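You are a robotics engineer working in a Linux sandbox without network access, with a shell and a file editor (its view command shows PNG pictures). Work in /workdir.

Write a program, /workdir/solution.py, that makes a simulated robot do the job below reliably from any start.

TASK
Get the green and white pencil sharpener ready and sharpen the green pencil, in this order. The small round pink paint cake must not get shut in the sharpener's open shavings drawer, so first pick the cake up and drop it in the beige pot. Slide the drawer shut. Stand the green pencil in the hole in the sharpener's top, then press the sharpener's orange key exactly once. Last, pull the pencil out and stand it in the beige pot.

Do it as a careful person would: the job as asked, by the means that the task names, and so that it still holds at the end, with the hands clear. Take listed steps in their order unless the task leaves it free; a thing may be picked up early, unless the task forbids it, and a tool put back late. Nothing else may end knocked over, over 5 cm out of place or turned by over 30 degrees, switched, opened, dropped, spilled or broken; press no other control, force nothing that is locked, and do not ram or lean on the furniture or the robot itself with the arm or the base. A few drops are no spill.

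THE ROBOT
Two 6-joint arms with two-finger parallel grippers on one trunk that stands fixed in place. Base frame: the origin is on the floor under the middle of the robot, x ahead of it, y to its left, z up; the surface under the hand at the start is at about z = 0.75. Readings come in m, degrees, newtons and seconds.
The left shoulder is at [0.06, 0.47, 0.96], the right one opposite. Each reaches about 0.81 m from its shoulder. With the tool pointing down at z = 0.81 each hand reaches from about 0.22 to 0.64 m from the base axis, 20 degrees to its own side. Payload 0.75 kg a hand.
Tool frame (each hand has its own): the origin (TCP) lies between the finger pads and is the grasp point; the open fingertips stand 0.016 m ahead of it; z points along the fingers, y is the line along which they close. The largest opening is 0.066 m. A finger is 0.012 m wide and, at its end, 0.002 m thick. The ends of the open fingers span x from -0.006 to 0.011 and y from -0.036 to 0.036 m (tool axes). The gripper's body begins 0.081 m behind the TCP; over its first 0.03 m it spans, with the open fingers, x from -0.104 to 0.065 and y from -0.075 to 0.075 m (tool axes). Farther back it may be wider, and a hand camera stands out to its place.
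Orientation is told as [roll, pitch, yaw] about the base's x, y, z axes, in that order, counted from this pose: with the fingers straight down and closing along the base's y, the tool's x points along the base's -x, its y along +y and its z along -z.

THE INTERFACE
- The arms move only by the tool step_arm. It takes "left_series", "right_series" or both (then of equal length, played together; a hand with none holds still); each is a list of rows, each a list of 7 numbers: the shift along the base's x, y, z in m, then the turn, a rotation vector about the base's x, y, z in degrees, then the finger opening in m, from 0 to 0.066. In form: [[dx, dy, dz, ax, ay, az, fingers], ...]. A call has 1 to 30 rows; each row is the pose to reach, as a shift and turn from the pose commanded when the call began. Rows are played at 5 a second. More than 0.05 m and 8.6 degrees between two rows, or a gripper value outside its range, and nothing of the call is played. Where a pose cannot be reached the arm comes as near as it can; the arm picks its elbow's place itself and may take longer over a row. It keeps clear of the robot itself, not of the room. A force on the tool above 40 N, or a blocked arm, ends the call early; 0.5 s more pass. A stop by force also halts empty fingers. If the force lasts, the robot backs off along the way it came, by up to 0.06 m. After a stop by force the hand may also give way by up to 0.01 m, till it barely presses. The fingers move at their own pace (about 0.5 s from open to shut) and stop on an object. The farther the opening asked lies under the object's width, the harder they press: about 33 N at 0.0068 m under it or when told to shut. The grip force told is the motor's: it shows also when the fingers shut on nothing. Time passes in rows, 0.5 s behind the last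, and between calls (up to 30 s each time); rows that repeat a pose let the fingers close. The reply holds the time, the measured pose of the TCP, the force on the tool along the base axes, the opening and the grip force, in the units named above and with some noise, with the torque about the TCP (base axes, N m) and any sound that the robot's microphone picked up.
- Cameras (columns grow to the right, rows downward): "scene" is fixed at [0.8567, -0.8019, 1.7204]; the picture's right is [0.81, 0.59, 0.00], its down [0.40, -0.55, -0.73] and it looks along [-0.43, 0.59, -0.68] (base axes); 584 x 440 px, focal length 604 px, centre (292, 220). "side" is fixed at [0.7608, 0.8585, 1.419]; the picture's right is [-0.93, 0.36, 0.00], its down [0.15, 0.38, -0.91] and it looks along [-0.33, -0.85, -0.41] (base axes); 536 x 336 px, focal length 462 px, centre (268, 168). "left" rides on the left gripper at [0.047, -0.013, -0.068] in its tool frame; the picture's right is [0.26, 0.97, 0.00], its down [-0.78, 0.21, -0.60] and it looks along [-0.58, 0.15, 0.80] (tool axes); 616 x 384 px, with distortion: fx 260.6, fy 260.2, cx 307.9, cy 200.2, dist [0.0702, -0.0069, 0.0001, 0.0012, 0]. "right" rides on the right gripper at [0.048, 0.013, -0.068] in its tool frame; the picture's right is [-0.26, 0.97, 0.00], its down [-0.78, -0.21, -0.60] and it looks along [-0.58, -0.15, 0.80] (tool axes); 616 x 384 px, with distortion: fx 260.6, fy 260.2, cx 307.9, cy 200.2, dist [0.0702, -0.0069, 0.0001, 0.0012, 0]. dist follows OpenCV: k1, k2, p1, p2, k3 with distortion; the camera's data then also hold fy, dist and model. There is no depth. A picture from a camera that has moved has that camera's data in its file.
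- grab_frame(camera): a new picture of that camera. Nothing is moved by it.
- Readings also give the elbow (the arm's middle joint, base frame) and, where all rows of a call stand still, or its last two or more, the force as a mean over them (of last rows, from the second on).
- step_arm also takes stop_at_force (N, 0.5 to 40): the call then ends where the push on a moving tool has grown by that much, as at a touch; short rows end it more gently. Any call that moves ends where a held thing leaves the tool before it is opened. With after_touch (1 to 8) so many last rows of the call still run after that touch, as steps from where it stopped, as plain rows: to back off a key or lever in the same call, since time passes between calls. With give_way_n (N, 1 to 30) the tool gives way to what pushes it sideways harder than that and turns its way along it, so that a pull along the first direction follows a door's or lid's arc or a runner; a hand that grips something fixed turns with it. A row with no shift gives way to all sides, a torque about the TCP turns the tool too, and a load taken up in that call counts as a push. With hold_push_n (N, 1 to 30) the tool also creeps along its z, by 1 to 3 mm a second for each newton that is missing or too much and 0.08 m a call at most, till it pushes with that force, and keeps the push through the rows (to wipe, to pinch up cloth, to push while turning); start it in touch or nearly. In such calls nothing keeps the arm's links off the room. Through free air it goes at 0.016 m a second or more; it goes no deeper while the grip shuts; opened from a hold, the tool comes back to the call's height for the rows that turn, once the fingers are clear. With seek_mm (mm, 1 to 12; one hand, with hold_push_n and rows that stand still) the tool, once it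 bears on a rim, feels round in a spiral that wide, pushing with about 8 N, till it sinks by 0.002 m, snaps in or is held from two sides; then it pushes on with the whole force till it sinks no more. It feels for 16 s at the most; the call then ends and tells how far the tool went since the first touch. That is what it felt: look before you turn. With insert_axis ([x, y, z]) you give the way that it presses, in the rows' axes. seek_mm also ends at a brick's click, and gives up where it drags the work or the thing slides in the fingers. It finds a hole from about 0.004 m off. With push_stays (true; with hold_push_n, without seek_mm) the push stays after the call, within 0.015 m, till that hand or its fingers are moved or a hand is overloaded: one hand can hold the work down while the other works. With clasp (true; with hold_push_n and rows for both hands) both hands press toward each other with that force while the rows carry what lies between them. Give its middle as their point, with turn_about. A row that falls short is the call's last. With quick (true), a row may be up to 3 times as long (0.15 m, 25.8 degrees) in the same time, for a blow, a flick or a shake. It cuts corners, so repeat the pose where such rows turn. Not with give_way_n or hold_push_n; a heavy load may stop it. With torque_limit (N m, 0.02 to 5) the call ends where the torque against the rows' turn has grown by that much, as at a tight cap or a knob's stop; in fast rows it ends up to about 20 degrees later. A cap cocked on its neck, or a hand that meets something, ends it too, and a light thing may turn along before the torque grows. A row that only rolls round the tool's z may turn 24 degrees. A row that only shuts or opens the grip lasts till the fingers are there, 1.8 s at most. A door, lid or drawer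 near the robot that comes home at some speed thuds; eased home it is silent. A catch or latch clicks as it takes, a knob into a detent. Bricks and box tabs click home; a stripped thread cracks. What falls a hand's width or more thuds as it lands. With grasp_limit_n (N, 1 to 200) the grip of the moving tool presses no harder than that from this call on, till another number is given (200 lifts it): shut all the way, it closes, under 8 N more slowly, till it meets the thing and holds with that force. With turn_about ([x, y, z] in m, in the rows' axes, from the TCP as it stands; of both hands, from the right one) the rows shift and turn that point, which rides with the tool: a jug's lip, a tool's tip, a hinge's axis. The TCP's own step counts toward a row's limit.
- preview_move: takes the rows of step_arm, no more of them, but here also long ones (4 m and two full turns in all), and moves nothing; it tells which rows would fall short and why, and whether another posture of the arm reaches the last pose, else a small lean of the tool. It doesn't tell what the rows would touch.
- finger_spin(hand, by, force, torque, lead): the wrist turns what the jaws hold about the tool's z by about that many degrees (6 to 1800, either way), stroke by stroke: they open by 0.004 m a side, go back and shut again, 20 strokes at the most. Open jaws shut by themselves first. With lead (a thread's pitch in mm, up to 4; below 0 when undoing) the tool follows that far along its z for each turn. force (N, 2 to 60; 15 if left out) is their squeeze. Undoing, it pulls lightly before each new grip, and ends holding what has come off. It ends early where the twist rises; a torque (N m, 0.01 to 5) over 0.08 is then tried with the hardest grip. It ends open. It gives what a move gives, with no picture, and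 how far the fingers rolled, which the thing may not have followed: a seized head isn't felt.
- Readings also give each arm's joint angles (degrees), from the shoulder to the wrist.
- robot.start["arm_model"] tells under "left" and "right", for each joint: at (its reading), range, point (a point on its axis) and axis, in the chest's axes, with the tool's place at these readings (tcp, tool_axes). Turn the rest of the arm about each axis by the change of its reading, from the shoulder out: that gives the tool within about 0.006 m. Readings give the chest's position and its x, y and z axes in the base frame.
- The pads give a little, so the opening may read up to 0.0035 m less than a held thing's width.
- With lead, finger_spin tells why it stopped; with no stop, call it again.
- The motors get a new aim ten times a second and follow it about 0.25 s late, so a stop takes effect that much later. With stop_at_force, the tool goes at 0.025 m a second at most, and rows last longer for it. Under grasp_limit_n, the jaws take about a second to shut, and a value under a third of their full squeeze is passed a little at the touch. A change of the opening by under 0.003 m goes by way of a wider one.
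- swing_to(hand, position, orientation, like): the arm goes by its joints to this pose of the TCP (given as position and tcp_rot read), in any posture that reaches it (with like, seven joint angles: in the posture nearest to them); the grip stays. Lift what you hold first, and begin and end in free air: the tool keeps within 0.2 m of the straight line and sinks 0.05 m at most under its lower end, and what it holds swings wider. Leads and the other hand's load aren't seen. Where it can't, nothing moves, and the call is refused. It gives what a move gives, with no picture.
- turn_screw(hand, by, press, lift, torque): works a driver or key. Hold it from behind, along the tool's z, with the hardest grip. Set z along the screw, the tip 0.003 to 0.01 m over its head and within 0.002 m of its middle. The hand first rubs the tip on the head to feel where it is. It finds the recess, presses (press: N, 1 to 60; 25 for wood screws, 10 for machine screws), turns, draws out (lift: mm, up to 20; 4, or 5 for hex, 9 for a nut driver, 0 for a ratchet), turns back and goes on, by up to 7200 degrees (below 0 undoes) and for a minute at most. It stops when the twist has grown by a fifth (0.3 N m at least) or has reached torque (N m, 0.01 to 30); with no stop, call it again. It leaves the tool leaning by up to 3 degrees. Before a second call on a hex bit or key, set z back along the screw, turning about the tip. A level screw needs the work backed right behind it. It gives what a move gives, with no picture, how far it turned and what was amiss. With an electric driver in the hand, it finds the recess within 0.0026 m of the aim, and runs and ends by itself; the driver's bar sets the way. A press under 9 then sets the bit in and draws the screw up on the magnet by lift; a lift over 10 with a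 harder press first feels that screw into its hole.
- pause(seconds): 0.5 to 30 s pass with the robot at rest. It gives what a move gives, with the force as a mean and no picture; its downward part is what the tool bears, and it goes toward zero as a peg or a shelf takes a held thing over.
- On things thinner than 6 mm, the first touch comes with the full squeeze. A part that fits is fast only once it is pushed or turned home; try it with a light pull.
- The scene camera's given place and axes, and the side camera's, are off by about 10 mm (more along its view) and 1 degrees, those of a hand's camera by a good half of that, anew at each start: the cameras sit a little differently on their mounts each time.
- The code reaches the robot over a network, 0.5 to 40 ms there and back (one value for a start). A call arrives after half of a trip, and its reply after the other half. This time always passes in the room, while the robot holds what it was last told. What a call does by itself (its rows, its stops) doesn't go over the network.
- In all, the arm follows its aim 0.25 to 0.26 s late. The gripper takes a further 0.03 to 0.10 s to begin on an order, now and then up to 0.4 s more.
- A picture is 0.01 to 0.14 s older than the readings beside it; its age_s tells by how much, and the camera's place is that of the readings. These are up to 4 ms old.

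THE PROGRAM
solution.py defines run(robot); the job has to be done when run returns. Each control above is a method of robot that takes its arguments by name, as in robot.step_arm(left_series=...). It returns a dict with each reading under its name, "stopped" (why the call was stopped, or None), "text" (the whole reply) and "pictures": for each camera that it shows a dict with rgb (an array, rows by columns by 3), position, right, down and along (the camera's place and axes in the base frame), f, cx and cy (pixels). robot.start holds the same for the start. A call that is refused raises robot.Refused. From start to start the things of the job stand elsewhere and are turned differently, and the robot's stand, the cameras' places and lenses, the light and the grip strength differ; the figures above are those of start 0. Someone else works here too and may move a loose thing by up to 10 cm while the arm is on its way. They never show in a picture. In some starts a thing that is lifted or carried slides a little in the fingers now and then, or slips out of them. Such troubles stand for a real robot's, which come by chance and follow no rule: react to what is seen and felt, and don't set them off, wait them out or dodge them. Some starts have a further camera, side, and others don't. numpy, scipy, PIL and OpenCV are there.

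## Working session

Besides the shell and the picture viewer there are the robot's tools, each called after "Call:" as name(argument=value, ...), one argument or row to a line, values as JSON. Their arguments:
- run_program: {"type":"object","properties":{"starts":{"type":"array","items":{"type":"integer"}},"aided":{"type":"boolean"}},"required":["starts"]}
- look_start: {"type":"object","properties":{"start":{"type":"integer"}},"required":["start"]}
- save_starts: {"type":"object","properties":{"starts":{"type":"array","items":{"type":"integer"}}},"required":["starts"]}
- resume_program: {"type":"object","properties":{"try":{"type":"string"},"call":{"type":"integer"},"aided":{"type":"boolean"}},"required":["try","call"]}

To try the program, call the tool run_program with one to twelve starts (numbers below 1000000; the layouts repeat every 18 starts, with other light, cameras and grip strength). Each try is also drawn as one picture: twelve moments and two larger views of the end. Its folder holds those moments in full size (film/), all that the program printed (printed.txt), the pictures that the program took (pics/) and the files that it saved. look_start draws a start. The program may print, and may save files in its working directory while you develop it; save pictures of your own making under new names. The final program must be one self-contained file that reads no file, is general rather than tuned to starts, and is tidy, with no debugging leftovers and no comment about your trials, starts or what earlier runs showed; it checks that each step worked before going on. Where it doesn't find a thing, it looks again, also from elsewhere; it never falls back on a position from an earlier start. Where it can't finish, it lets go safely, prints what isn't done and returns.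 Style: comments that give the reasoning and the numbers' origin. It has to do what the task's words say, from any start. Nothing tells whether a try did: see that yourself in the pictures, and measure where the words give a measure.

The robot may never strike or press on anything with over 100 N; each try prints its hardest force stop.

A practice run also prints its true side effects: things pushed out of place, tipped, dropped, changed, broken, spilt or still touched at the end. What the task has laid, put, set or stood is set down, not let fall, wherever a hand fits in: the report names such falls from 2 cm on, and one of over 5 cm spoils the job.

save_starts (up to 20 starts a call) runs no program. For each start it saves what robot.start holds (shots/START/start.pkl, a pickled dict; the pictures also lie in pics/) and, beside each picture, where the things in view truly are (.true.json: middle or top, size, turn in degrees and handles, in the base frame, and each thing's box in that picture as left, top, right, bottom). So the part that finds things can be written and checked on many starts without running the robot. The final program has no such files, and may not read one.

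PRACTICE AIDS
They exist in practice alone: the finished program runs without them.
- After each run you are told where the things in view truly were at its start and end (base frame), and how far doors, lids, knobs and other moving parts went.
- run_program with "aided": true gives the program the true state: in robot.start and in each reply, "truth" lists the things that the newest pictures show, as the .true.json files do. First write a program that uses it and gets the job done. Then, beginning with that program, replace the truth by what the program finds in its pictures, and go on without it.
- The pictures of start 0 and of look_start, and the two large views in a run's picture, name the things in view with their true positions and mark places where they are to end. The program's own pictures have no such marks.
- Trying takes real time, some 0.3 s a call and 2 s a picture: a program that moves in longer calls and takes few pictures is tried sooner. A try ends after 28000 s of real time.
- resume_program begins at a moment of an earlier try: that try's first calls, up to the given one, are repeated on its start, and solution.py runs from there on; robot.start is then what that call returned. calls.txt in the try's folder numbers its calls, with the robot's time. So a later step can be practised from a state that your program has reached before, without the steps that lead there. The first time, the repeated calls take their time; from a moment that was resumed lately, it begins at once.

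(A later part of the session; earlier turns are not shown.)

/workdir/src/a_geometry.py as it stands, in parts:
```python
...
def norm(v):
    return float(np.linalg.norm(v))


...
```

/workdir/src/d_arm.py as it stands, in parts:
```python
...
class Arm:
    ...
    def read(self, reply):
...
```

Call:
run_program(
  starts=[125],
)

```text
start 125: the program ran to its end; ended at 404 s after 199 calls; force stops 0; side effects: none; picture: runs/023_start125/film.png
truly, at the start (base frame, m): rose paint cake middle [0.485, 0.086, 0.756], turned 69.0 degrees; brush pot middle [0.259, -0.208, 0.8], turned -107.0 degrees; shavings drawer middle [0.54, -0.022, 0.772], slid to 0.054 (shut 0.0, open 0.055); coloured pencil middle [0.403, 0.011, 0.753], turned 124.0 degrees; sharpener hole top [0.614, -0.02, 0.823], turned -89.0 degrees; sharpener key middle [0.586, -0.021, 0.867], slid to -0.0 (shut 0.0, open 0.003); eraser middle [0.3, 0.05, 0.756], turned -90.0 degrees; ink pad middle [0.449, -0.265, 0.756], turned -90.0 degrees; electric pencil sharpener middle [0.614, -0.02, 0.808], turned -89.0 degrees; rubber stamp middle [0.45, -0.36, 0.789], turned -78.0 degrees; ink pad lid middle [0.521, -0.265, 0.753], turned to 180.0 degrees (shut 0.0, open 180.0); embosser lever middle [0.649, -0.14, 0.846], turned to -24.0 degrees (shut -24.0, open 1.0)
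truly, at the end (base frame, m): rose paint cake middle [0.256, -0.211, 0.762], turned 99.0 degrees; brush pot middle [0.259, -0.208, 0.8], turned -106.0 degrees; shavings drawer middle [0.594, -0.021, 0.772], slid to 0.0 (shut 0.0, open 0.055); coloured pencil middle [0.245, -0.206, 0.826], turned -1.0 degrees; sharpener hole top [0.614, -0.02, 0.823], turned -89.0 degrees; sharpener key middle [0.586, -0.021, 0.867], slid to -0.0 (shut 0.0, open 0.003); rubber stamp middle [0.45, -0.36, 0.789], turned -78.0 degrees; ink pad middle [0.449, -0.265, 0.756], turned -90.0 degrees; dryer switch middle [0.59, -0.45, 0.805], slid to 0.0 (shut 0.0, open 0.01); craft dryer middle [0.555, -0.45, 0.776], turned 180.0 degrees; blank watercolour card middle [0.51, -0.553, 0.75], turned -83.0 degrees; ink pad lid middle [0.521, -0.265, 0.753], turned to 180.0 degrees (shut 0.0, open 180.0)
truly, parts that move: shavings drawer slides from 0 (shut) to 55 (open) mm: 54 at the start, 0 to 54 on the way, 0 at the end; sharpener key slides from 0 (shut) to 3 (open) mm: -0 at the start, -0 to 3 on the way, -0 at the end; ink pad lid turns from 0 (shut) to 180 (open) degrees: 180 at the start, 180 to 180 on the way, 180 at the end; embosser lever turns from -24 (shut) to 1 (open) degrees: -24 at the start, -24 to -24 on the way, -24 at the end; dryer switch slides from 0 (shut) to 10 (open) mm: 0 at the start, 0 to 0 on the way, 0 at the end
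done
```

```bash
cd /workdir; cat > dev/t45.py <<'E'
import re,glob,numpy as np
np.set_printoptions(precision=1,suppress=True)
for d in sorted(glob.glob('runs/0*')):
    if int(d[5:8])<15:continue
    try:N=open(d+'/notes.txt').read().splitlines()
    except:continue
    last=None;o=[];w=[]
    for l in N:
        if ' took ' in l:last=None;w.append(l.split(' w ')[1])
        m=re.search(r' held \[(.*?)\] \[(.*?)\]',l)
        if m:
            t=np.array(m.group(1).split(),float);a=np.array(m.group(2).split(),float)
            if last is not None:o.append('%.0f/%.0f'%(np.linalg.norm(t-last[0]),np.degrees(np.arccos(min(1,a@last[1]/np.linalg.norm(a)/np.linalg.norm(last[1]))))))
            else:o.append('|')
            last=t,a
    print(d[5:],' '.join(w),' '.join(o),[l.split('SETBACK')[1][:30] for l in N if 'SETBACK' in l])
E
python3 dev/t45.py
```

```text
015_start36 40.0 6.7 6.0 | 3/1 1/0 | 2/1 7/1 8/1 1/0 []
015_start37 40.2 6.9 5.1 | 3/0 1/0 | 10/1 2/1 [' it is no longer where it was']
015_start38 40.1 40.2 5.6 5.6 | 3/0 1/0 | 3/1 1/1 [' stopped in row 3 (left hand):']
015_start40 40.1 6.5 5.0 | 2/0 1/0 | 4/1 2/0 []
016_start41 39.7 6.3 6.0 | 3/1 3/0 2/1 | 4/1 1/0 []
017_start42 40.1 6.5 4.5 | 2/0 2/0 | 2/2 1/0 []
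017_start44 40.2 5.8 6.0 | 4/2 2/1 | 3/1 1/0 []
017_start45 40.2 6.8 5.8 | 1/1 1/1 | 3/1 1/0 []
017_start47 40.4 6.8 5.7 | 3/1 1/0 | 5/1 1/0 []
017_start49 40.2 6.0 6.1 6.8 | 6/1 4/1 1/1 | 7/1 20/9 | 3/0 2/0 [' stopped in row 9 (left hand):']
018_start50 39.7 5.7 4.9 | 4/0 2/0 | 4/1 1/0 []
018_start51 40.0 6.5 5.0 | 4/1 2/1 | 3/1 1/0 [' it is no longer where it was']
018_start52 39.9 6.6 6.3 | 4/1 1/0 | 6/2 1/0 []
018_start53 39.6 6.5 5.8 | 5/1 3/1 | 5/1 0/0 [' not found: pot', ' no place to look from']
018_start67 39.8 5.6 5.9 | 4/0 2/0 | 4/2 1/0 []
019_start11 40.2 6.4 5.1 | 3/0 3/1 | [' injected slip', ' not found: pencil', ' not found: pencil', ' not found: pencil']
019_start15 40.3 6.8 5.8 | | 6/1 1/0 [' injected slip']
019_start6 40.3 40.0 6.1 6.0 | 3/1 1/1 2/1 | 5/1 1/0 [' injected slip', ' it is no longer where it was']
019_start8 40.1 6.2 6.8 5.8 6.9 | | 4/0 3/0 | 11/2 | 5/1 2/0 [' injected slip', ' no free route for the left ar']
020_start62 40.0 6.5 5.4 | 4/2 2/1 | 7/1 1/0 []
021_start100 39.8 7.0 6.9 | 4/0 1/0 | 7/1 1/0 [' the drawer is not seen to be ']
021_start101 40.1 6.6 5.7 | 3/0 3/0 | 6/0 1/0 []
021_start102 40.1 6.6 5.9 | 5/1 2/1 | 6/0 2/0 []
021_start103 40.5 5.7 4.5 | 5/1 1/0 | 5/2 1/1 [' the fingers do not hold it', ' the fingers do not hold it']
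021_start104 40.1 6.4 4.9 | 5/0 1/0 | 16/1 3/0 [' it is no longer where it was']
021_start105 40.4 6.3 5.9 | 4/0 1/1 | 2/1 0/0 []
021_start106 40.7 6.9 6.3 | 2/0 2/0 | 5/1 1/0 []
021_start107 39.9  [' it is no longer where it was', ' the sharpener is no longer wh', ' the sharpener is no longer wh', ' the sharpener is no longer wh', ' the sharpener is no longer wh']
021_start108 40.1 5.8 5.7 | 3/1 4/1 2/1 | 4/1 2/1 [' it is no longer where it was']
021_start109 40.6 6.6 5.8 | 2/0 1/1 | 1/1 2/0 []
021_start110 39.8 6.0 5.9 | 7/1 1/0 | 4/1 0/0 []
021_start111 40.5 6.7 5.6 | 3/1 3/1 2/0 | 1/1 1/0 []
022_start100 40.5 6.9 6.2 | 3/1 1/1 | 4/2 1/1 []
022_start103 40.1 6.6 5.9 | 3/0 2/0 | 6/0 2/1 [' a thing is no longer where it']
022_start107 40.2  [' a thing is no longer where it', ' the cake is not to be seen in', ' not found: cake', ' not found: cake']
023_start125 40.3 6.9 5.2 | 1/1 2/0 | 3/1 1/0 []
```

Call:
run_program(
  starts=[200,201,202,203,204,205,206,207,208,209,210,211],
)

```text
start 200: the program ran to its end; ended at 529 s after 244 calls; force stops 0; side effects: none; picture: runs/024_start200/film.png
truly, at the start (base frame, m): rose paint cake middle [0.514, 0.015, 0.756], turned 35.0 degrees; brush pot middle [0.306, -0.232, 0.8], turned -80.0 degrees; shavings drawer middle [0.54, -0.072, 0.772], slid to 0.054 (shut 0.0, open 0.055); coloured pencil middle [0.417, 0.001, 0.753], turned 161.0 degrees; sharpener hole top [0.614, -0.07, 0.823], turned -89.0 degrees; sharpener key middle [0.586, -0.071, 0.867], slid to -0.0 (shut 0.0, open 0.003); eraser middle [0.3, 0.0, 0.756], turned -90.0 degrees; ink pad middle [0.449, -0.315, 0.756], turned -90.0 degrees; electric pencil sharpener middle [0.614, -0.07, 0.808], turned -89.0 degrees
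truly, at the end (base frame, m): rose paint cake middle [0.311, -0.239, 0.762], turned 28.0 degrees; brush pot middle [0.306, -0.232, 0.8], turned -80.0 degrees; shavings drawer middle [0.594, -0.071, 0.772], slid to 0.0 (shut 0.0, open 0.055); coloured pencil middle [0.32, -0.233, 0.825], turned 177.0 degrees; sharpener hole top [0.614, -0.07, 0.823], turned -89.0 degrees; sharpener key middle [0.586, -0.071, 0.867], slid to -0.0 (shut 0.0, open 0.003); rubber stamp middle [0.45, -0.41, 0.789], turned -78.0 degrees; ink pad middle [0.449, -0.315, 0.756], turned -90.0 degrees; dryer switch middle [0.59, -0.5, 0.805], slid to 0.0 (shut 0.0, open 0.01); ink pad lid middle [0.521, -0.315, 0.753], turned to 180.0 degrees (shut 0.0, open 180.0); craft dryer middle [0.555, -0.5, 0.776], turned 180.0 degrees; blank watercolour card middle [0.51, -0.603, 0.75], turned -83.0 degrees
truly, parts that move: shavings drawer slides from 0 (shut) to 55 (open) mm: 54 at the start, -0 to 54 on the way, 0 at the end; sharpener key slides from 0 (shut) to 3 (open) mm: -0 at the start, -0 to 3 on the way, -0 at the end; dryer switch slides from 0 (shut) to 10 (open) mm: 0 at the start, 0 to 0 on the way, 0 at the end; ink pad lid turns from 0 (shut) to 180 (open) degrees: 180 at the start, 180 to 180 on the way, 180 at the end; embosser lever turns from -24 (shut) to 1 (open) degrees: -24 at the start, -24 to -24 on the way, -24 at the end
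setback: the fingers do not hold it
done

start 201: the program ran to its end; ended at 428 s after 210 calls; force stops 0; side effects: none; picture: runs/024_start201/film.png
truly, at the start (base frame, m): rose paint cake middle [0.415, -0.048, 0.756], turned 81.0 degrees; brush pot middle [0.242, -0.177, 0.8], turned -153.0 degrees; shavings drawer middle [0.54, -0.072, 0.772], slid to 0.054 (shut 0.0, open 0.055); coloured pencil middle [0.472, -0.063, 0.753], turned 74.0 degrees; sharpener hole top [0.614, -0.07, 0.823], turned -89.0 degrees; sharpener key middle [0.586, -0.071, 0.867], slid to -0.0 (shut 0.0, open 0.003); eraser middle [0.3, 0.0, 0.756], turned -90.0 degrees; ink pad middle [0.449, -0.315, 0.756], turned -90.0 degrees; electric pencil sharpener middle [0.614, -0.07, 0.808], turned -89.0 degrees; rubber stamp middle [0.45, -0.41, 0.789], turned -78.0 degrees; embosser lever middle [0.649, -0.19, 0.846], turned to -24.0 degrees (shut -24.0, open 1.0); ink pad lid middle [0.521, -0.315, 0.753], turned to 180.0 degrees (shut 0.0, open 180.0)
truly, at the end (base frame, m): rose paint cake middle [0.239, -0.176, 0.762], turned 91.0 degrees; brush pot middle [0.242, -0.177, 0.8], turned -153.0 degrees; shavings drawer middle [0.594, -0.071, 0.772], slid to 0.0 (shut 0.0, open 0.055); coloured pencil middle [0.228, -0.177, 0.825], turned 1.0 degrees; sharpener hole top [0.614, -0.07, 0.823], turned -89.0 degrees; sharpener key middle [0.586, -0.071, 0.867], slid to -0.0 (shut 0.0, open 0.003); rubber stamp middle [0.45, -0.41, 0.789], turned -78.0 degrees; ink pad middle [0.449, -0.315, 0.756], turned -90.0 degrees; dryer switch middle [0.59, -0.5, 0.805], slid to 0.0 (shut 0.0, open 0.01); ink pad lid middle [0.521, -0.315, 0.753], turned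 to 180.0 degrees (shut 0.0, open 180.0); craft dryer middle [0.555, -0.5, 0.776], turned 180.0 degrees; blank watercolour card middle [0.51, -0.603, 0.75], turned -83.0 degrees
truly, parts that move: shavings drawer slides from 0 (shut) to 55 (open) mm: 54 at the start, -0 to 54 on the way, 0 at the end; sharpener key slides from 0 (shut) to 3 (open) mm: -0 at the start, -0 to 3 on the way, -0 at the end; embosser lever turns from -24 (shut) to 1 (open) degrees: -24 at the start, -24 to -24 on the way, -24 at the end; ink pad lid turns from 0 (shut) to 180 (open) degrees: 180 at the start, 180 to 180 on the way, 180 at the end; dryer switch slides from 0 (shut) to 10 (open) mm: 0 at the start, 0 to 0 on the way, 0 at the end
done

start 202: the program ran to its end; ended at 391 s after 199 calls; force stops 0; side effects: none; picture: runs/024_start202/film.png
truly, at the start (base frame, m): rose paint cake middle [0.495, -0.14, 0.756], turned -86.0 degrees; brush pot middle [0.232, -0.063, 0.8], turned -110.0 degrees; shavings drawer middle [0.54, -0.022, 0.772], slid to 0.054 (shut 0.0, open 0.055); coloured pencil middle [0.449, -0.097, 0.753], turned 78.0 degrees; sharpener hole top [0.614, -0.02, 0.823], turned -89.0 degrees; sharpener key middle [0.586, -0.021, 0.867], slid to -0.0 (shut 0.0, open 0.003); eraser middle [0.3, 0.05, 0.756], turned -90.0 degrees; ink pad middle [0.449, -0.265, 0.756], turned -90.0 degrees; electric pencil sharpener middle [0.614, -0.02, 0.808], turned -89.0 degrees; rubber stamp middle [0.45, -0.36, 0.789], turned -78.0 degrees; ink pad lid middle [0.521, -0.265, 0.753], turned to 180.0 degrees (shut 0.0, open 180.0); embosser lever middle [0.649, -0.14, 0.846], turned to -24.0 degrees (shut -24.0, open 1.0)
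truly, at the end (base frame, m): rose paint cake middle [0.225, -0.063, 0.762], turned -67.0 degrees; brush pot middle [0.232, -0.063, 0.8], turned -110.0 degrees; shavings drawer middle [0.594, -0.021, 0.772], slid to 0.0 (shut 0.0, open 0.055); coloured pencil middle [0.223, -0.073, 0.825], turned 45.0 degrees; sharpener hole top [0.614, -0.02, 0.823], turned -89.0 degrees; sharpener key middle [0.586, -0.021, 0.867], slid to -0.0 (shut 0.0, open 0.003); rubber stamp middle [0.45, -0.36, 0.789], turned -78.0 degrees; ink pad middle [0.449, -0.265, 0.756], turned -90.0 degrees; dryer switch middle [0.59, -0.45, 0.805], slid to 0.0 (shut 0.0, open 0.01); craft dryer middle [0.555, -0.45, 0.776], turned 180.0 degrees; blank watercolour card middle [0.51, -0.553, 0.75], turned -83.0 degrees; ink pad lid middle [0.521, -0.265, 0.753], turned to 180.0 degrees (shut 0.0, open 180.0)
truly, parts that move: shavings drawer slides from 0 (shut) to 55 (open) mm: 54 at the start, -0 to 54 on the way, 0 at the end; sharpener key slides from 0 (shut) to 3 (open) mm: -0 at the start, -0 to 3 on the way, -0 at the end; ink pad lid turns from 0 (shut) to 180 (open) degrees: 180 at the start, 180 to 180 on the way, 180 at the end; embosser lever turns from -24 (shut) to 1 (open) degrees: -24 at the start, -24 to -24 on the way, -24 at the end; dryer switch slides from 0 (shut) to 10 (open) mm: 0 at the start, 0 to 0 on the way, 0 at the end
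done

start 203: the program ran to its end; ended at 431 s after 207 calls; force stops 0; side effects: none; picture: runs/024_start203/film.png
truly, at the start (base frame, m): rose paint cake middle [0.462, -0.058, 0.756], turned -90.0 degrees; brush pot middle [0.245, -0.01, 0.8], turned 40.0 degrees; shavings drawer middle [0.54, 0.028, 0.772], slid to 0.054 (shut 0.0, open 0.055); coloured pencil middle [0.419, 0.095, 0.753], turned -146.0 degrees; sharpener hole top [0.614, 0.03, 0.823], turned -89.0 degrees; sharpener key middle [0.586, 0.029, 0.867], slid to -0.0 (shut 0.0, open 0.003); eraser middle [0.3, 0.1, 0.756], turned -90.0 degrees; electric pencil sharpener middle [0.614, 0.03, 0.808], turned -89.0 degrees; ink pad middle [0.449, -0.215, 0.756], turned -90.0 degrees; rubber stamp middle [0.45, -0.31, 0.789], turned -78.0 degrees; ink pad lid middle [0.521, -0.215, 0.753], turned to 180.0 degrees (shut 0.0, open 180.0); embosser lever middle [0.649, -0.09, 0.846], turned to -24.0 degrees (shut -24.0, open 1.0)
truly, at the end (base frame, m): rose paint cake middle [0.247, -0.011, 0.762], turned -70.0 degrees; brush pot middle [0.245, -0.01, 0.8], turned 40.0 degrees; shavings drawer middle [0.594, 0.029, 0.772], slid to 0.0 (shut 0.0, open 0.055); coloured pencil middle [0.234, -0.018, 0.825], turned 39.0 degrees; sharpener hole top [0.614, 0.03, 0.823], turned -89.0 degrees; sharpener key middle [0.586, 0.029, 0.867], slid to -0.0 (shut 0.0, open 0.003); rubber stamp middle [0.45, -0.31, 0.789], turned -78.0 degrees; dryer switch middle [0.59, -0.4, 0.805], slid to 0.0 (shut 0.0, open 0.01); blank watercolour card middle [0.51, -0.503, 0.75], turned -83.0 degrees; craft dryer middle [0.555, -0.4, 0.776], turned 180.0 degrees; ink pad middle [0.449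, -0.215, 0.756], turned -90.0 degrees
truly, parts that move: shavings drawer slides from 0 (shut) to 55 (open) mm: 54 at the start, 0 to 54 on the way, 0 at the end; sharpener key slides from 0 (shut) to 3 (open) mm: -0 at the start, -0 to 3 on the way, -0 at the end; ink pad lid turns from 0 (shut) to 180 (open) degrees: 180 at the start, 180 to 180 on the way, 180 at the end; embosser lever turns from -24 (shut) to 1 (open) degrees: -24 at the start, -24 to -24 on the way, -24 at the end; dryer switch slides from 0 (shut) to 10 (open) mm: 0 at the start, 0 to 0 on the way, 0 at the end
done

start 204: the program ran to its end; ended at 374 s after 183 calls; force stops 0; side effects: none; picture: runs/024_start204/film.png
truly, at the start (base frame, m): rose paint cake middle [0.394, -0.01, 0.756], turned 64.0 degrees; brush pot middle [0.321, -0.244, 0.8], turned -52.0 degrees; shavings drawer middle [0.54, 0.028, 0.772], slid to 0.054 (shut 0.0, open 0.055); coloured pencil middle [0.398, 0.099, 0.753], turned 145.0 degrees; sharpener hole top [0.614, 0.03, 0.823], turned -89.0 degrees; sharpener key middle [0.586, 0.029, 0.867], slid to -0.0 (shut 0.0, open 0.003); ink pad middle [0.449, -0.215, 0.756], turned -90.0 degrees; eraser middle [0.3, 0.1, 0.756], turned -90.0 degrees; rubber stamp middle [0.45, -0.31, 0.789], turned -78.0 degrees; ink pad lid middle [0.521, -0.215, 0.753], turned to 180.0 degrees (shut 0.0, open 180.0); embosser lever middle [0.649, -0.09, 0.846], turned to -24.0 degrees (shut -24.0, open 1.0); electric pencil sharpener middle [0.614, 0.03, 0.808], turned -89.0 degrees; card embosser middle [0.65, -0.09, 0.775], turned -90.0 degrees; craft dryer middle [0.555, -0.4, 0.776], turned 180.0 degrees
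truly, at the end (base frame, m): rose paint cake middle [0.321, -0.243, 0.762], turned 54.0 degrees; brush pot middle [0.321, -0.244, 0.8], turned -52.0 degrees; shavings drawer middle [0.594, 0.029, 0.772], slid to 0.0 (shut 0.0, open 0.055); coloured pencil middle [0.324, -0.23, 0.826], turned -90.0 degrees; sharpener hole top [0.614, 0.03, 0.823], turned -89.0 degrees; sharpener key middle [0.586, 0.029, 0.867], slid to -0.0 (shut 0.0, open 0.003); rubber stamp middle [0.45, -0.31, 0.789], turned -78.0 degrees; dryer switch middle [0.59, -0.4, 0.805], slid to 0.0 (shut 0.0, open 0.01); blank watercolour card middle [0.51, -0.503, 0.75], turned -83.0 degrees; craft dryer middle [0.555, -0.4, 0.776], turned 180.0 degrees; ink pad middle [0.449, -0.215, 0.756], turned -90.0 degrees; blank watercolour card middle [0.498, -0.625, 0.75], turned -93.0 degrees
truly, parts that move: shavings drawer slides from 0 (shut) to 55 (open) mm: 54 at the start, -0 to 54 on the way, 0 at the end; sharpener key slides from 0 (shut) to 3 (open) mm: -0 at the start, -0 to 3 on the way, -0 at the end; ink pad lid turns from 0 (shut) to 180 (open) degrees: 180 at the start, 180 to 180 on the way, 180 at the end; embosser lever turns from -24 (shut) to 1 (open) degrees: -24 at the start, -24 to -24 on the way, -24 at the end; dryer switch slides from 0 (shut) to 10 (open) mm: 0 at the start, 0 to 0 on the way, 0 at the end
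done

start 205: the program ran to its end; ended at 396 s after 206 calls; force stops 0; side effects: none; picture: runs/024_start205/film.png
truly, at the start (base frame, m): rose paint cake middle [0.49, -0.04, 0.756], turned 34.0 degrees; brush pot middle [0.31, -0.118, 0.8], turned -111.0 degrees; shavings drawer middle [0.54, 0.028, 0.772], slid to 0.054 (shut 0.0, open 0.055); coloured pencil middle [0.372, 0.052, 0.753], turned 71.0 degrees; sharpener hole top [0.614, 0.03, 0.823], turned -89.0 degrees; sharpener key middle [0.586, 0.029, 0.867], slid to -0.0 (shut 0.0, open 0.003); ink pad middle [0.449, -0.215, 0.756], turned -90.0 degrees; eraser middle [0.3, 0.1, 0.756], turned -90.0 degrees; rubber stamp middle [0.45, -0.31, 0.789], turned -78.0 degrees; ink pad lid middle [0.521, -0.215, 0.753], turned to 180.0 degrees (shut 0.0, open 180.0); embosser lever middle [0.649, -0.09, 0.846], turned to -24.0 degrees (shut -24.0, open 1.0); electric pencil sharpener middle [0.614, 0.03, 0.808], turned -89.0 degrees; card embosser middle [0.65, -0.09, 0.775], turned -90.0 degrees; dryer switch middle [0.59, -0.4, 0.805], slid to 0.0 (shut 0.0, open 0.01); craft dryer middle [0.555, -0.4, 0.776], turned 180.0 degrees
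truly, at the end (base frame, m): rose paint cake middle [0.308, -0.12, 0.762], turned 26.0 degrees; brush pot middle [0.31, -0.118, 0.8], turned -111.0 degrees; shavings drawer middle [0.594, 0.029, 0.772], slid to 0.0 (shut 0.0, open 0.055); coloured pencil middle [0.3, -0.128, 0.826], turned 46.0 degrees; sharpener hole top [0.614, 0.03, 0.823], turned -89.0 degrees; sharpener key middle [0.586, 0.029, 0.867], slid to -0.0 (shut 0.0, open 0.003); rubber stamp middle [0.45, -0.31, 0.789], turned -78.0 degrees; dryer switch middle [0.59, -0.4, 0.805], slid to 0.0 (shut 0.0, open 0.01); blank watercolour card middle [0.51, -0.503, 0.75], turned -83.0 degrees; craft dryer middle [0.555, -0.4, 0.776], turned 180.0 degrees; ink pad middle [0.449, -0.215, 0.756], turned -90.0 degrees
truly, parts that move: shavings drawer slides from 0 (shut) to 55 (open) mm: 54 at the start, -0 to 54 on the way, 0 at the end; sharpener key slides from 0 (shut) to 3 (open) mm: -0 at the start, -0 to 3 on the way, -0 at the end; ink pad lid turns from 0 (shut) to 180 (open) degrees: 180 at the start, 180 to 180 on the way, 180 at the end; embosser lever turns from -24 (shut) to 1 (open) degrees: -24 at the start, -24 to -24 on the way, -24 at the end; dryer switch slides from 0 (shut) to 10 (open) mm: 0 at the start, 0 to 0 on the way, 0 at the end
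done

start 206: the program ran to its end; ended at 413 s after 200 calls; force stops 0; side effects: none; picture: runs/024_start206/film.png
truly, at the start (base frame, m): rose paint cake middle [0.407, -0.004, 0.756], turned -52.0 degrees; brush pot middle [0.317, -0.134, 0.8], turned 64.0 degrees; shavings drawer middle [0.54, -0.072, 0.772], slid to 0.054 (shut 0.0, open 0.055); coloured pencil middle [0.423, -0.223, 0.753], turned -175.0 degrees; sharpener hole top [0.614, -0.07, 0.823], turned -89.0 degrees; sharpener key middle [0.586, -0.071, 0.867], slid to -0.0 (shut 0.0, open 0.003); eraser middle [0.3, 0.0, 0.756], turned -90.0 degrees; electric pencil sharpener middle [0.614, -0.07, 0.808], turned -89.0 degrees; ink pad middle [0.449, -0.315, 0.756], turned -90.0 degrees; rubber stamp middle [0.45, -0.41, 0.789], turned -78.0 degrees; ink pad lid middle [0.521, -0.315, 0.753], turned to 180.0 degrees (shut 0.0, open 180.0); embosser lever middle [0.649, -0.19, 0.846], turned to -24.0 degrees (shut -24.0, open 1.0)
truly, at the end (base frame, m): rose paint cake middle [0.324, -0.124, 0.762], turned -52.0 degrees; brush pot middle [0.317, -0.134, 0.8], turned 64.0 degrees; shavings drawer middle [0.594, -0.071, 0.772], slid to 0.0 (shut 0.0, open 0.055); coloured pencil middle [0.314, -0.121, 0.826], turned -87.0 degrees; sharpener hole top [0.614, -0.07, 0.823], turned -89.0 degrees; sharpener key middle [0.586, -0.071, 0.867], slid to -0.0 (shut 0.0, open 0.003); rubber stamp middle [0.45, -0.41, 0.789], turned -78.0 degrees; ink pad middle [0.449, -0.315, 0.756], turned -90.0 degrees; dryer switch middle [0.59, -0.5, 0.805], slid to 0.0 (shut 0.0, open 0.01); ink pad lid middle [0.521, -0.315, 0.753], turned to 180.0 degrees (shut 0.0, open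 180.0); craft dryer middle [0.555, -0.5, 0.776], turned 180.0 degrees; blank watercolour card middle [0.51, -0.603, 0.75], turned -83.0 degrees
truly, parts that move: shavings drawer slides from 0 (shut) to 55 (open) mm: 54 at the start, -0 to 54 on the way, 0 at the end; sharpener key slides from 0 (shut) to 3 (open) mm: -0 at the start, -0 to 3 on the way, -0 at the end; ink pad lid turns from 0 (shut) to 180 (open) degrees: 180 at the start, 180 to 180 on the way, 180 at the end; embosser lever turns from -24 (shut) to 1 (open) degrees: -24 at the start, -24 to -24 on the way, -24 at the end; dryer switch slides from 0 (shut) to 10 (open) mm: 0 at the start, 0 to 0 on the way, 0 at the end
done

start 207: the program ran to its end; ended at 514 s after 236 calls; force stops 0; side effects: none; picture: runs/024_start207/film.png
truly, at the start (base frame, m): rose paint cake middle [0.434, 0.096, 0.756], turned 110.0 degrees; brush pot middle [0.336, -0.183, 0.8], turned -81.0 degrees; shavings drawer middle [0.54, 0.028, 0.772], slid to 0.054 (shut 0.0, open 0.055); coloured pencil middle [0.316, 0.018, 0.753], turned 6.0 degrees; sharpener hole top [0.614, 0.03, 0.823], turned -89.0 degrees; sharpener key middle [0.586, 0.029, 0.867], slid to -0.0 (shut 0.0, open 0.003); eraser middle [0.3, 0.1, 0.756], turned -90.0 degrees; ink pad middle [0.449, -0.215, 0.756], turned -90.0 degrees; rubber stamp middle [0.45, -0.31, 0.789], turned -78.0 degrees; ink pad lid middle [0.521, -0.215, 0.753], turned to 180.0 degrees (shut 0.0, open 180.0); embosser lever middle [0.649, -0.09, 0.846], turned to -24.0 degrees (shut -24.0, open 1.0); electric pencil sharpener middle [0.614, 0.03, 0.808], turned -89.0 degrees
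truly, at the end (base frame, m): rose paint cake middle [0.334, -0.182, 0.762], turned 99.0 degrees; brush pot middle [0.336, -0.183, 0.8], turned -81.0 degrees; shavings drawer middle [0.594, 0.029, 0.772], slid to 0.0 (shut 0.0, open 0.055); coloured pencil middle [0.331, -0.163, 0.828], turned -28.0 degrees; sharpener hole top [0.614, 0.03, 0.823], turned -89.0 degrees; sharpener key middle [0.586, 0.029, 0.867], slid to -0.0 (shut 0.0, open 0.003); rubber stamp middle [0.45, -0.31, 0.789], turned -78.0 degrees; dryer switch middle [0.59, -0.4, 0.805], slid to 0.0 (shut 0.0, open 0.01); blank watercolour card middle [0.51, -0.503, 0.75], turned -83.0 degrees; craft dryer middle [0.555, -0.4, 0.776], turned 180.0 degrees; ink pad middle [0.449, -0.215, 0.756], turned -90.0 degrees; blank watercolour card middle [0.498, -0.625, 0.75], turned -93.0 degrees
truly, parts that move: shavings drawer slides from 0 (shut) to 55 (open) mm: 54 at the start, -0 to 54 on the way, 0 at the end; sharpener key slides from 0 (shut) to 3 (open) mm: -0 at the start, -0 to 3 on the way, -0 at the end; ink pad lid turns from 0 (shut) to 180 (open) degrees: 180 at the start, 180 to 180 on the way, 180 at the end; embosser lever turns from -24 (shut) to 1 (open) degrees: -24 at the start, -24 to -24 on the way, -24 at the end; dryer switch slides from 0 (shut) to 10 (open) mm: 0 at the start, 0 to 0 on the way, 0 at the end
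setback: a thing is no longer where it was
done

start 208: the program ran to its end; ended at 401 s after 187 calls; force stops 0; side effects: none; picture: runs/024_start208/film.png
truly, at the start (base frame, m): rose paint cake middle [0.615, 0.133, 0.756], turned 156.0 degrees; brush pot middle [0.248, -0.059, 0.8], turned 112.0 degrees; shavings drawer middle [0.54, 0.028, 0.772], slid to 0.054 (shut 0.0, open 0.055); coloured pencil middle [0.39, -0.015, 0.753], turned 96.0 degrees; sharpener hole top [0.614, 0.03, 0.823], turned -89.0 degrees; sharpener key middle [0.586, 0.029, 0.867], slid to -0.0 (shut 0.0, open 0.003); eraser middle [0.3, 0.1, 0.756], turned -90.0 degrees; ink pad middle [0.449, -0.215, 0.756], turned -90.0 degrees; rubber stamp middle [0.45, -0.31, 0.789], turned -78.0 degrees; ink pad lid middle [0.521, -0.215, 0.753], turned to 180.0 degrees (shut 0.0, open 180.0); embosser lever middle [0.649, -0.09, 0.846], turned to -24.0 degrees (shut -24.0, open 1.0); electric pencil sharpener middle [0.614, 0.03, 0.808], turned -89.0 degrees; card embosser middle [0.65, -0.09, 0.775], turned -90.0 degrees; dryer switch middle [0.59, -0.4, 0.805], slid to 0.0 (shut 0.0, open 0.01)
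truly, at the end (base frame, m): rose paint cake middle [0.248, -0.055, 0.762], turned 107.0 degrees; brush pot middle [0.248, -0.059, 0.8], turned 112.0 degrees; shavings drawer middle [0.595, 0.029, 0.772], slid to 0.0 (shut 0.0, open 0.055); coloured pencil middle [0.237, -0.05, 0.826], turned -43.0 degrees; sharpener hole top [0.614, 0.03, 0.823], turned -88.0 degrees; sharpener key middle [0.586, 0.029, 0.867], slid to -0.0 (shut 0.0, open 0.003); rubber stamp middle [0.45, -0.31, 0.789], turned -78.0 degrees; dryer switch middle [0.59, -0.4, 0.805], slid to 0.0 (shut 0.0, open 0.01); blank watercolour card middle [0.51, -0.503, 0.75], turned -83.0 degrees; craft dryer middle [0.555, -0.4, 0.776], turned 180.0 degrees; ink pad middle [0.449, -0.215, 0.756], turned -90.0 degrees; blank watercolour card middle [0.498, -0.625, 0.75], turned -93.0 degrees
truly, parts that move: shavings drawer slides from 0 (shut) to 55 (open) mm: 54 at the start, -0 to 54 on the way, 0 at the end; sharpener key slides from 0 (shut) to 3 (open) mm: -0 at the start, -0 to 3 on the way, -0 at the end; ink pad lid turns from 0 (shut) to 180 (open) degrees: 180 at the start, 180 to 180 on the way, 180 at the end; embosser lever turns from -24 (shut) to 1 (open) degrees: -24 at the start, -24 to -24 on the way, -24 at the end; dryer switch slides from 0 (shut) to 10 (open) mm: 0 at the start, 0 to 0 on the way, 0 at the end
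done

start 209: the program ran to its end; ended at 378 s after 188 calls; force stops 0; side effects: none; picture: runs/024_start209/film.png
truly, at the start (base frame, m): rose paint cake middle [0.467, -0.033, 0.756], turned 157.0 degrees; brush pot middle [0.316, -0.183, 0.8], turned 176.0 degrees; shavings drawer middle [0.54, 0.028, 0.772], slid to 0.054 (shut 0.0, open 0.055); coloured pencil middle [0.408, 0.041, 0.753], turned 26.0 degrees; sharpener hole top [0.614, 0.03, 0.823], turned -89.0 degrees; sharpener key middle [0.586, 0.029, 0.867], slid to -0.0 (shut 0.0, open 0.003); eraser middle [0.3, 0.1, 0.756], turned -90.0 degrees; ink pad middle [0.449, -0.215, 0.756], turned -90.0 degrees; rubber stamp middle [0.45, -0.31, 0.789], turned -78.0 degrees; electric pencil sharpener middle [0.614, 0.03, 0.808], turned -89.0 degrees; ink pad lid middle [0.521, -0.215, 0.753], turned to 180.0 degrees (shut 0.0, open 180.0); embosser lever middle [0.649, -0.09, 0.846], turned to -24.0 degrees (shut -24.0, open 1.0)
truly, at the end (base frame, m): rose paint cake middle [0.314, -0.181, 0.762], turned 157.0 degrees; brush pot middle [0.316, -0.183, 0.8], turned 176.0 degrees; shavings drawer middle [0.594, 0.029, 0.772], slid to 0.0 (shut 0.0, open 0.055); coloured pencil middle [0.315, -0.169, 0.826], turned -88.0 degrees; sharpener hole top [0.614, 0.03, 0.823], turned -89.0 degrees; sharpener key middle [0.586, 0.029, 0.867], slid to -0.0 (shut 0.0, open 0.003); rubber stamp middle [0.45, -0.31, 0.789], turned -78.0 degrees; dryer switch middle [0.59, -0.4, 0.805], slid to 0.0 (shut 0.0, open 0.01); blank watercolour card middle [0.51, -0.503, 0.75], turned -83.0 degrees; craft dryer middle [0.555, -0.4, 0.776], turned 180.0 degrees; ink pad middle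 [0.449, -0.215, 0.756], turned -90.0 degrees
truly, parts that move: shavings drawer slides from 0 (shut) to 55 (open) mm: 54 at the start, 0 to 54 on the way, 0 at the end; sharpener key slides from 0 (shut) to 3 (open) mm: -0 at the start, -0 to 3 on the way, -0 at the end; ink pad lid turns from 0 (shut) to 180 (open) degrees: 180 at the start, 180 to 180 on the way, 180 at the end; embosser lever turns from -24 (shut) to 1 (open) degrees: -24 at the start, -24 to -24 on the way, -24 at the end; dryer switch slides from 0 (shut) to 10 (open) mm: 0 at the start, 0 to 0 on the way, 0 at the end
done

start 210: the program ran to its end; ended at 431 s after 215 calls; force stops 0; side effects: none; picture: runs/024_start210/film.png
truly, at the start (base frame, m): rose paint cake middle [0.506, -0.142, 0.756], turned 147.0 degrees; brush pot middle [0.311, -0.205, 0.8], turned -111.0 degrees; shavings drawer middle [0.59, -0.072, 0.772], slid to 0.054 (shut 0.0, open 0.055); coloured pencil middle [0.486, -0.119, 0.753], turned 78.0 degrees; sharpener hole top [0.664, -0.07, 0.823], turned -89.0 degrees; sharpener key middle [0.636, -0.071, 0.867], slid to -0.0 (shut 0.0, open 0.003); eraser middle [0.35, 0.0, 0.756], turned -90.0 degrees; electric pencil sharpener middle [0.664, -0.07, 0.808], turned -89.0 degrees; ink pad middle [0.499, -0.315, 0.756], turned -90.0 degrees
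truly, at the end (base frame, m): rose paint cake middle [0.31, -0.203, 0.762], turned 147.0 degrees; brush pot middle [0.311, -0.205, 0.8], turned -111.0 degrees; shavings drawer middle [0.644, -0.071, 0.772], slid to 0.0 (shut 0.0, open 0.055); coloured pencil middle [0.316, -0.191, 0.826], turned -125.0 degrees; sharpener hole top [0.664, -0.07, 0.823], turned -89.0 degrees; sharpener key middle [0.636, -0.071, 0.867], slid to -0.0 (shut 0.0, open 0.003); rubber stamp middle [0.5, -0.41, 0.789], turned -78.0 degrees; ink pad middle [0.499, -0.315, 0.756], turned -90.0 degrees
truly, parts that move: shavings drawer slides from 0 (shut) to 55 (open) mm: 54 at the start, -0 to 54 on the way, 0 at the end; sharpener key slides from 0 (shut) to 3 (open) mm: -0 at the start, -0 to 3 on the way, -0 at the end; ink pad lid turns from 0 (shut) to 180 (open) degrees: 180 at the start, 180 to 180 on the way, 180 at the end; embosser lever turns from -24 (shut) to 1 (open) degrees: -24 at the start, -24 to -24 on the way, -24 at the end; dryer switch slides from 0 (shut) to 10 (open) mm: 0 at the start, 0 to 0 on the way, 0 at the end
done

start 211: the program ran to its end; ended at 410 s after 207 calls; force stops 0; side effects: none; picture: runs/024_start211/film.png
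truly, at the start (base frame, m): rose paint cake middle [0.47, -0.056, 0.756], turned -167.0 degrees; brush pot middle [0.259, -0.101, 0.8], turned 26.0 degrees; shavings drawer middle [0.54, -0.021, 0.772], slid to 0.0541 (shut 0.0, open 0.055); coloured pencil middle [0.441, 0.023, 0.753], turned 147.0 degrees; sharpener hole top [0.613, -0.02, 0.823], turned -89.0 degrees; sharpener key middle [0.585, -0.02, 0.867], slid to -0.0 (shut 0.0, open 0.003); eraser middle [0.3, 0.05, 0.756], turned -90.0 degrees; ink pad middle [0.449, -0.265, 0.756], turned -90.0 degrees; rubber stamp middle [0.45, -0.36, 0.789], turned -78.0 degrees; ink pad lid middle [0.521, -0.265, 0.753], turned to 180.0 degrees (shut 0.0, open 180.0); embosser lever middle [0.649, -0.14, 0.846], turned to -24.0 degrees (shut -24.0, open 1.0); electric pencil sharpener middle [0.613, -0.02, 0.808], turned -89.0 degrees
truly, at the end (base frame, m): rose paint cake middle [0.26, -0.103, 0.762], turned -158.0 degrees; brush pot middle [0.259, -0.101, 0.8], turned 26.0 degrees; shavings drawer middle [0.594, -0.02, 0.772], slid to 0.0 (shut 0.0, open 0.055); coloured pencil middle [0.408, -0.049, 0.753], turned -45.0 degrees; sharpener hole top [0.613, -0.02, 0.823], turned -89.0 degrees; sharpener key middle [0.585, -0.02, 0.867], slid to -0.0 (shut 0.0, open 0.003); rubber stamp middle [0.45, -0.36, 0.789], turned -78.0 degrees; ink pad middle [0.449, -0.265, 0.756], turned -90.0 degrees; dryer switch middle [0.59, -0.45, 0.805], slid to 0.0 (shut 0.0, open 0.01); craft dryer middle [0.555, -0.45, 0.776], turned 180.0 degrees; blank watercolour card middle [0.51, -0.553, 0.75], turned -83.0 degrees; ink pad lid middle [0.521, -0.265, 0.753], turned to 180.0 degrees (shut 0.0, open 180.0)
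truly, parts that move: shavings drawer slides from 0 (shut) to 55 (open) mm: 54.1 at the start, 0 to 54.1 on the way, 0 at the end; sharpener key slides from 0 (shut) to 3 (open) mm: -0 at the start, -0 to 3 on the way, -0 at the end; ink pad lid turns from 0 (shut) to 180 (open) degrees: 180 at the start, 180 to 180 on the way, 180 at the end; embosser lever turns from -24 (shut) to 1 (open) degrees: -24 at the start, -24 to -24 on the way, -24 at the end; dryer switch slides from 0 (shut) to 10 (open) mm: 0 at the start, 0 to 0 on the way, 0 at the end
setback: the left arm did not get where it was sent
setback: the left arm did not get where it was sent
setback: the left arm did not get where it was sent
setback: the left arm did not get where it was sent
not done: stand the pencil in the pot
```

```bash
cd /workdir; cut -c1-200 runs/024_start211/notes.txt | sed -n '20,80p'; tail -22 runs/024_start211/moves.txt | cut -c1-230
```

```text
215 v20   settled l [ 0.4 -0.   3. ]
216 v20 took [ 0.1 -0.6  2.9] w 6.5
216 v20 held [123.1   0.6 -30.3] [-0.9374 -0.0013  0.3484] tip [0.3774 0.081  0.7538] hole [ 0.6192 -0.0067  0.866 ]
218 v20 approach ('l c0.2 t110 h-44', array([0.6086, 0.0032, 0.949 ]))
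236 v23 held [125.9   1.1 -30.8] [-0.9387 -0.0051  0.3448] tip [ 0.6191 -0.0055  0.9059] hole [ 0.6196 -0.0073  0.866 ]
247 v23   settled l [ 0.1 -0.2 -1.3]
255 v26 held [127.1   0.7 -31.5] [-0.9386  0.0023  0.345 ] tip [ 0.6197 -0.0083  0.8769] hole [ 0.6193 -0.0068  0.866 ]
260 v26   settled l [0.1 0.6 1.8]
262 v26   settled l [-0.2  0.3 -0.3]
263 v26   settled l [ 0.8 -1.4  2.1]
267 v26   settled l [ 0.7 -0.2  1. ]
268 v26   settled l [ 1.  -1.4  1.6]
281 v28 standing Pencil(tip=array([ 0.6198, -0.0073,  0.8272]), along=array([ 0.0303, -0.038 ,  0.9988]))
281 v28 >> press_key
281 v28 >> stand_pencil_in_hole
283 v28 approach ('r c2.0 t40 h49', array([ 0.5857, -0.0139,  0.8935]))
300 v30   settled r [ 0.3 -0.2 -1.1]
302 v30 SOUND {'heard': 'click'}
304 v30 >> stand_pencil_in_pot
328 v33 standing Pencil(tip=array([ 0.6195, -0.0068,  0.8292]), along=array([0.0228, 0.0355, 0.9991]))
331 v33 approach ('l c0.5 t89 h-10', array([ 0.6166, -0.0011,  0.9592]))
347 v34   settled l [-0.2  0.9  0.1]
352 v34   settled l [-1.3  1.  -7.4]
354 v34   settled l [ 0.2  0.2 -0.8]
355 v34 took [-0.2 -0.3 -0.8] w 6.3
355 v34 held [-129.2   -0.7    6.6] [ 1.      0.0035 -0.0042] tip [ 0.6195 -0.0068  0.8292] hole [ 0.6193 -0.0068  0.866 ]
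358 v34 approach ('l c0.3 t65 h-114', array([ 0.2673, -0.113 ,  0.8761]))
362 v34 SETBACK the left arm did not get where it was sent
365 v34 >> lay_down
367 v34 SETBACK the left arm did not get where it was sent
371 v34 >> lay_down
373 v34 SETBACK the left arm did not get where it was sent
377 v34 >> lay_down
379 v34 SETBACK the left arm did not get where it was sent
383 v34 >> lay_down
386 v34 approach ('l c0.6 t0 h-44', array([0.3803, 0.    , 0.768 ]))
410 v34 right [ 0.24  0.35 -0.51 -0.96  2.   -1.74] [10.3 13.6 -0.5] [-1.4 -1.1 -1.   0.2  0.3  0.2] 16
410 v34 left [-1.45  0.39 -0.46  6.08  0.78  0.76] [ 4.2  4.9 -2. ] [ 2.1  3.1  4.9  0.1 -0.  -0. ] 9
289 l n21 want [ 20.18 -43.86  20.73  51.61  68.35  68.67] err [-0.03 -0.7   0.22 -0.22 -0.31  0.05] push [ 0.2  -0.9   0.09 -0.    0.63  0.19] F [0.9, 0.3, 6.3] w 66.1 []
293 r n12 want [ 12.54  33.25 -52.47 -71.18  14.13  28.02] err [-0.05  0.23 -0.23 -0.13  0.42  0.1 ] push [ 0.17  1.3  -0.34  0.15  0.42 -0.2 ] F [-2.1, -1.8, -1.6] w 65.5 []
297 r n6 want [ 0.34  5.76 -0.23  1.11 -5.69 -1.35] err [-0.03 -0.21  0.4   0.35 -0.03 -0.29] push [ 0.18  1.43 -0.58  0.04  0.01  0.07] F [14.7, 11.5, 1.1] w 0.0 []
298 r n1 want [ 0.03  0.21 -0.4  -0.35  0.03  0.29] err [ 0.13 -0.06  0.41 -0.41 -0.24  0.37] push [ 0.18  1.46 -0.82  0.39  0.42 -0.42] F [10.7, 8.0, 1.5] w 0.0 []
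300 r n1 want [-0.13  0.06 -0.41  0.41  0.24 -0.37] err [-0.02  0.18 -0.22 -0.13  0.22  0.22] push [-0.19  1.35 -0.69  0.12  0.29 -0.07] F [-6.5, -5.5, -2.8] w 0.0 []
302 r n6 want [ 0.02  1.11  1.51  0.9  -2.74 -1.18] err [ 0.04 -0.54 -0.04  0.13  0.07  0.24] push [ 0.18  1.35  0.35  0.12  0.01 -0.07] F [2.1, 1.6, 7.6] w 0.0 []
304 r n4 want [-0.31 -5.92  1.49 -1.27  4.88  1.11] err [-0.31  0.21  0.15  0.17 -0.02 -0.27] push [-0.19 -1.15  0.35  0.39  0.29 -0.42] F [-0.8, -3.0, -2.4] w 0.0 []
322 r n41 want [ -9.65 -23.16  30.11  44.8   -9.36   2.06] err [ 0.2   0.19  0.02  0.32 -0.1  -0.5 ] push [-0.19 -1.15  0.35 -0.07  0.07 -0.18] F [10.6, 5.0, 1.7] w 66.1 []
328 l n19 want [-12.98  54.41 -38.01 -55.38 -45.89 -57.65] err [ 0.01  0.45 -0.59  0.43 -0.25 -0.36] push [-0.18  1.1  -0.71 -0.14 -0.31 -0.08] F [3.3, -1.5, -1.5] w 66.1 []
336 r n21 want [-16.33 -40.36  15.01 -57.31  66.11 -60.98] err [-0.   -0.75  0.22  0.16 -0.17  0.3 ] push [-0.18 -0.91  0.22  0.29  0.4  -0.25] F [-6.7, -0.9, -6.0] w 66.1 []
344 l n28 want [ -29.1    16.83    2.33  -10.01 -100.64  -59.29] err [ 0.16 -0.49  0.81  0.28 -0.1  -0.74] push [-0.18  1.34  0.09 -0.14 -0.31 -0.08] F [6.9, -8.9, -2.3] w 66.1 []
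347 l n4 want [  2.24   5.65 -11.48  -3.36   4.24   6.67] err [ 0.04 -0.27  0.35 -0.19  0.11  0.08] push [ 0.18  1.51 -0.93 -0.02  0.57  0.14] F [-0.4, -0.9, -0.8] w 21.8 []
349 l n4 want [ 0.77  2.56 -4.93 -1.34  1.43  2.52] err [ 0.15  0.07  0.04 -0.33  0.16  0.04] push [ 0.18  1.51 -0.93 -0.02  0.57  0.14] F [12.2, -14.1, -2.9] w 21.8 []
350 l n1 want [-0.15 -0.07 -0.04  0.33 -0.16 -0.04] err [ 0.05 -0.02 -0.07 -0.25 -0.11  0.03] push [-0.18 -0.9  -0.93 -0.   -0.31 -0.08] F [10.6, -11.8, -3.1] w 21.8 []
352 l n1 want [-0.05  0.02  0.07  0.25  0.11 -0.03] err [ 0.03 -0.05  1.12  0.32  0.2  -0.49] push [-0.18  1.51  0.09 -0.    0.57 -0.08] F [4.7, -4.7, -3.6] w 21.8 []
354 l n1 want [-0.03 -0.02 -0.74  0.23  0.07  0.04] err [ 0.02 -0.05 -0.07 -0.74  0.26  0.58] push [-0.18 -0.9  -0.93 -0.    0.57  0.14] F [-2.1, 2.8, -1.3] w 12.5 []
358 l n7 want [ 0.22 -4.89 -1.28 -6.11  2.06  8.49] err [ 0.04  0.59  0.15  0.03  0.25 -0.63] push [ 0.18 -0.9  -0.93 -0.02  0.57  0.14] F [14.5, -16.5, -3.1] w 5.9 []
386 l n3 want [  0.    -0.15  -3.55  30.12   3.17 -30.18] err [ 0.1  -0.55 -0.15 -0.72 -0.07  0.68] push [-0.18 -0.9  -0.93 -0.    0.57 -0.08] F [9.6, -2.2, 1.6] w 5.9 []
396 l n39 want [ -1.93   9.36   5.73  19.67  70.46 152.15] err [-0.06 -0.28  1.1  -0.01 -0.84 -0.17] push [-0.18  1.67  0.09 -0.    0.57  0.14] F [-1.4, 2.2, -2.9] w 5.8 []
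398 l n6 want [ 0.06  4.08  0.34  0.01 -4.39  0.17] err [-0.08  0.16  0.05 -0.04 -0.31  0.09] push [ 0.18  1.67  0.09 -0.   -0.31  0.14] F [16.3, -22.6, -3.3] w 5.8 []
401 l n4 want [ 0.   -3.84 -1.36  0.    5.2  -0.  ] err [ 0.03  0.19 -0.53 -0.    0.21 -0.12] push [-0.18 -0.9  -0.93 -0.    0.57 -0.08] F [11.3, -14.8, -1.2] w 21.5 []
408 l n26 want [ 44.43 -75.44  54.63   0.02  21.17  -0.37] err [-0.07 -0.44 -0.22  0.01 -0.07 -0.09] push [ 0.23 -0.66  0.22 -0.    0.61 -0.08] F [1.8, 0.0, 3.6] w 21.5 []
```

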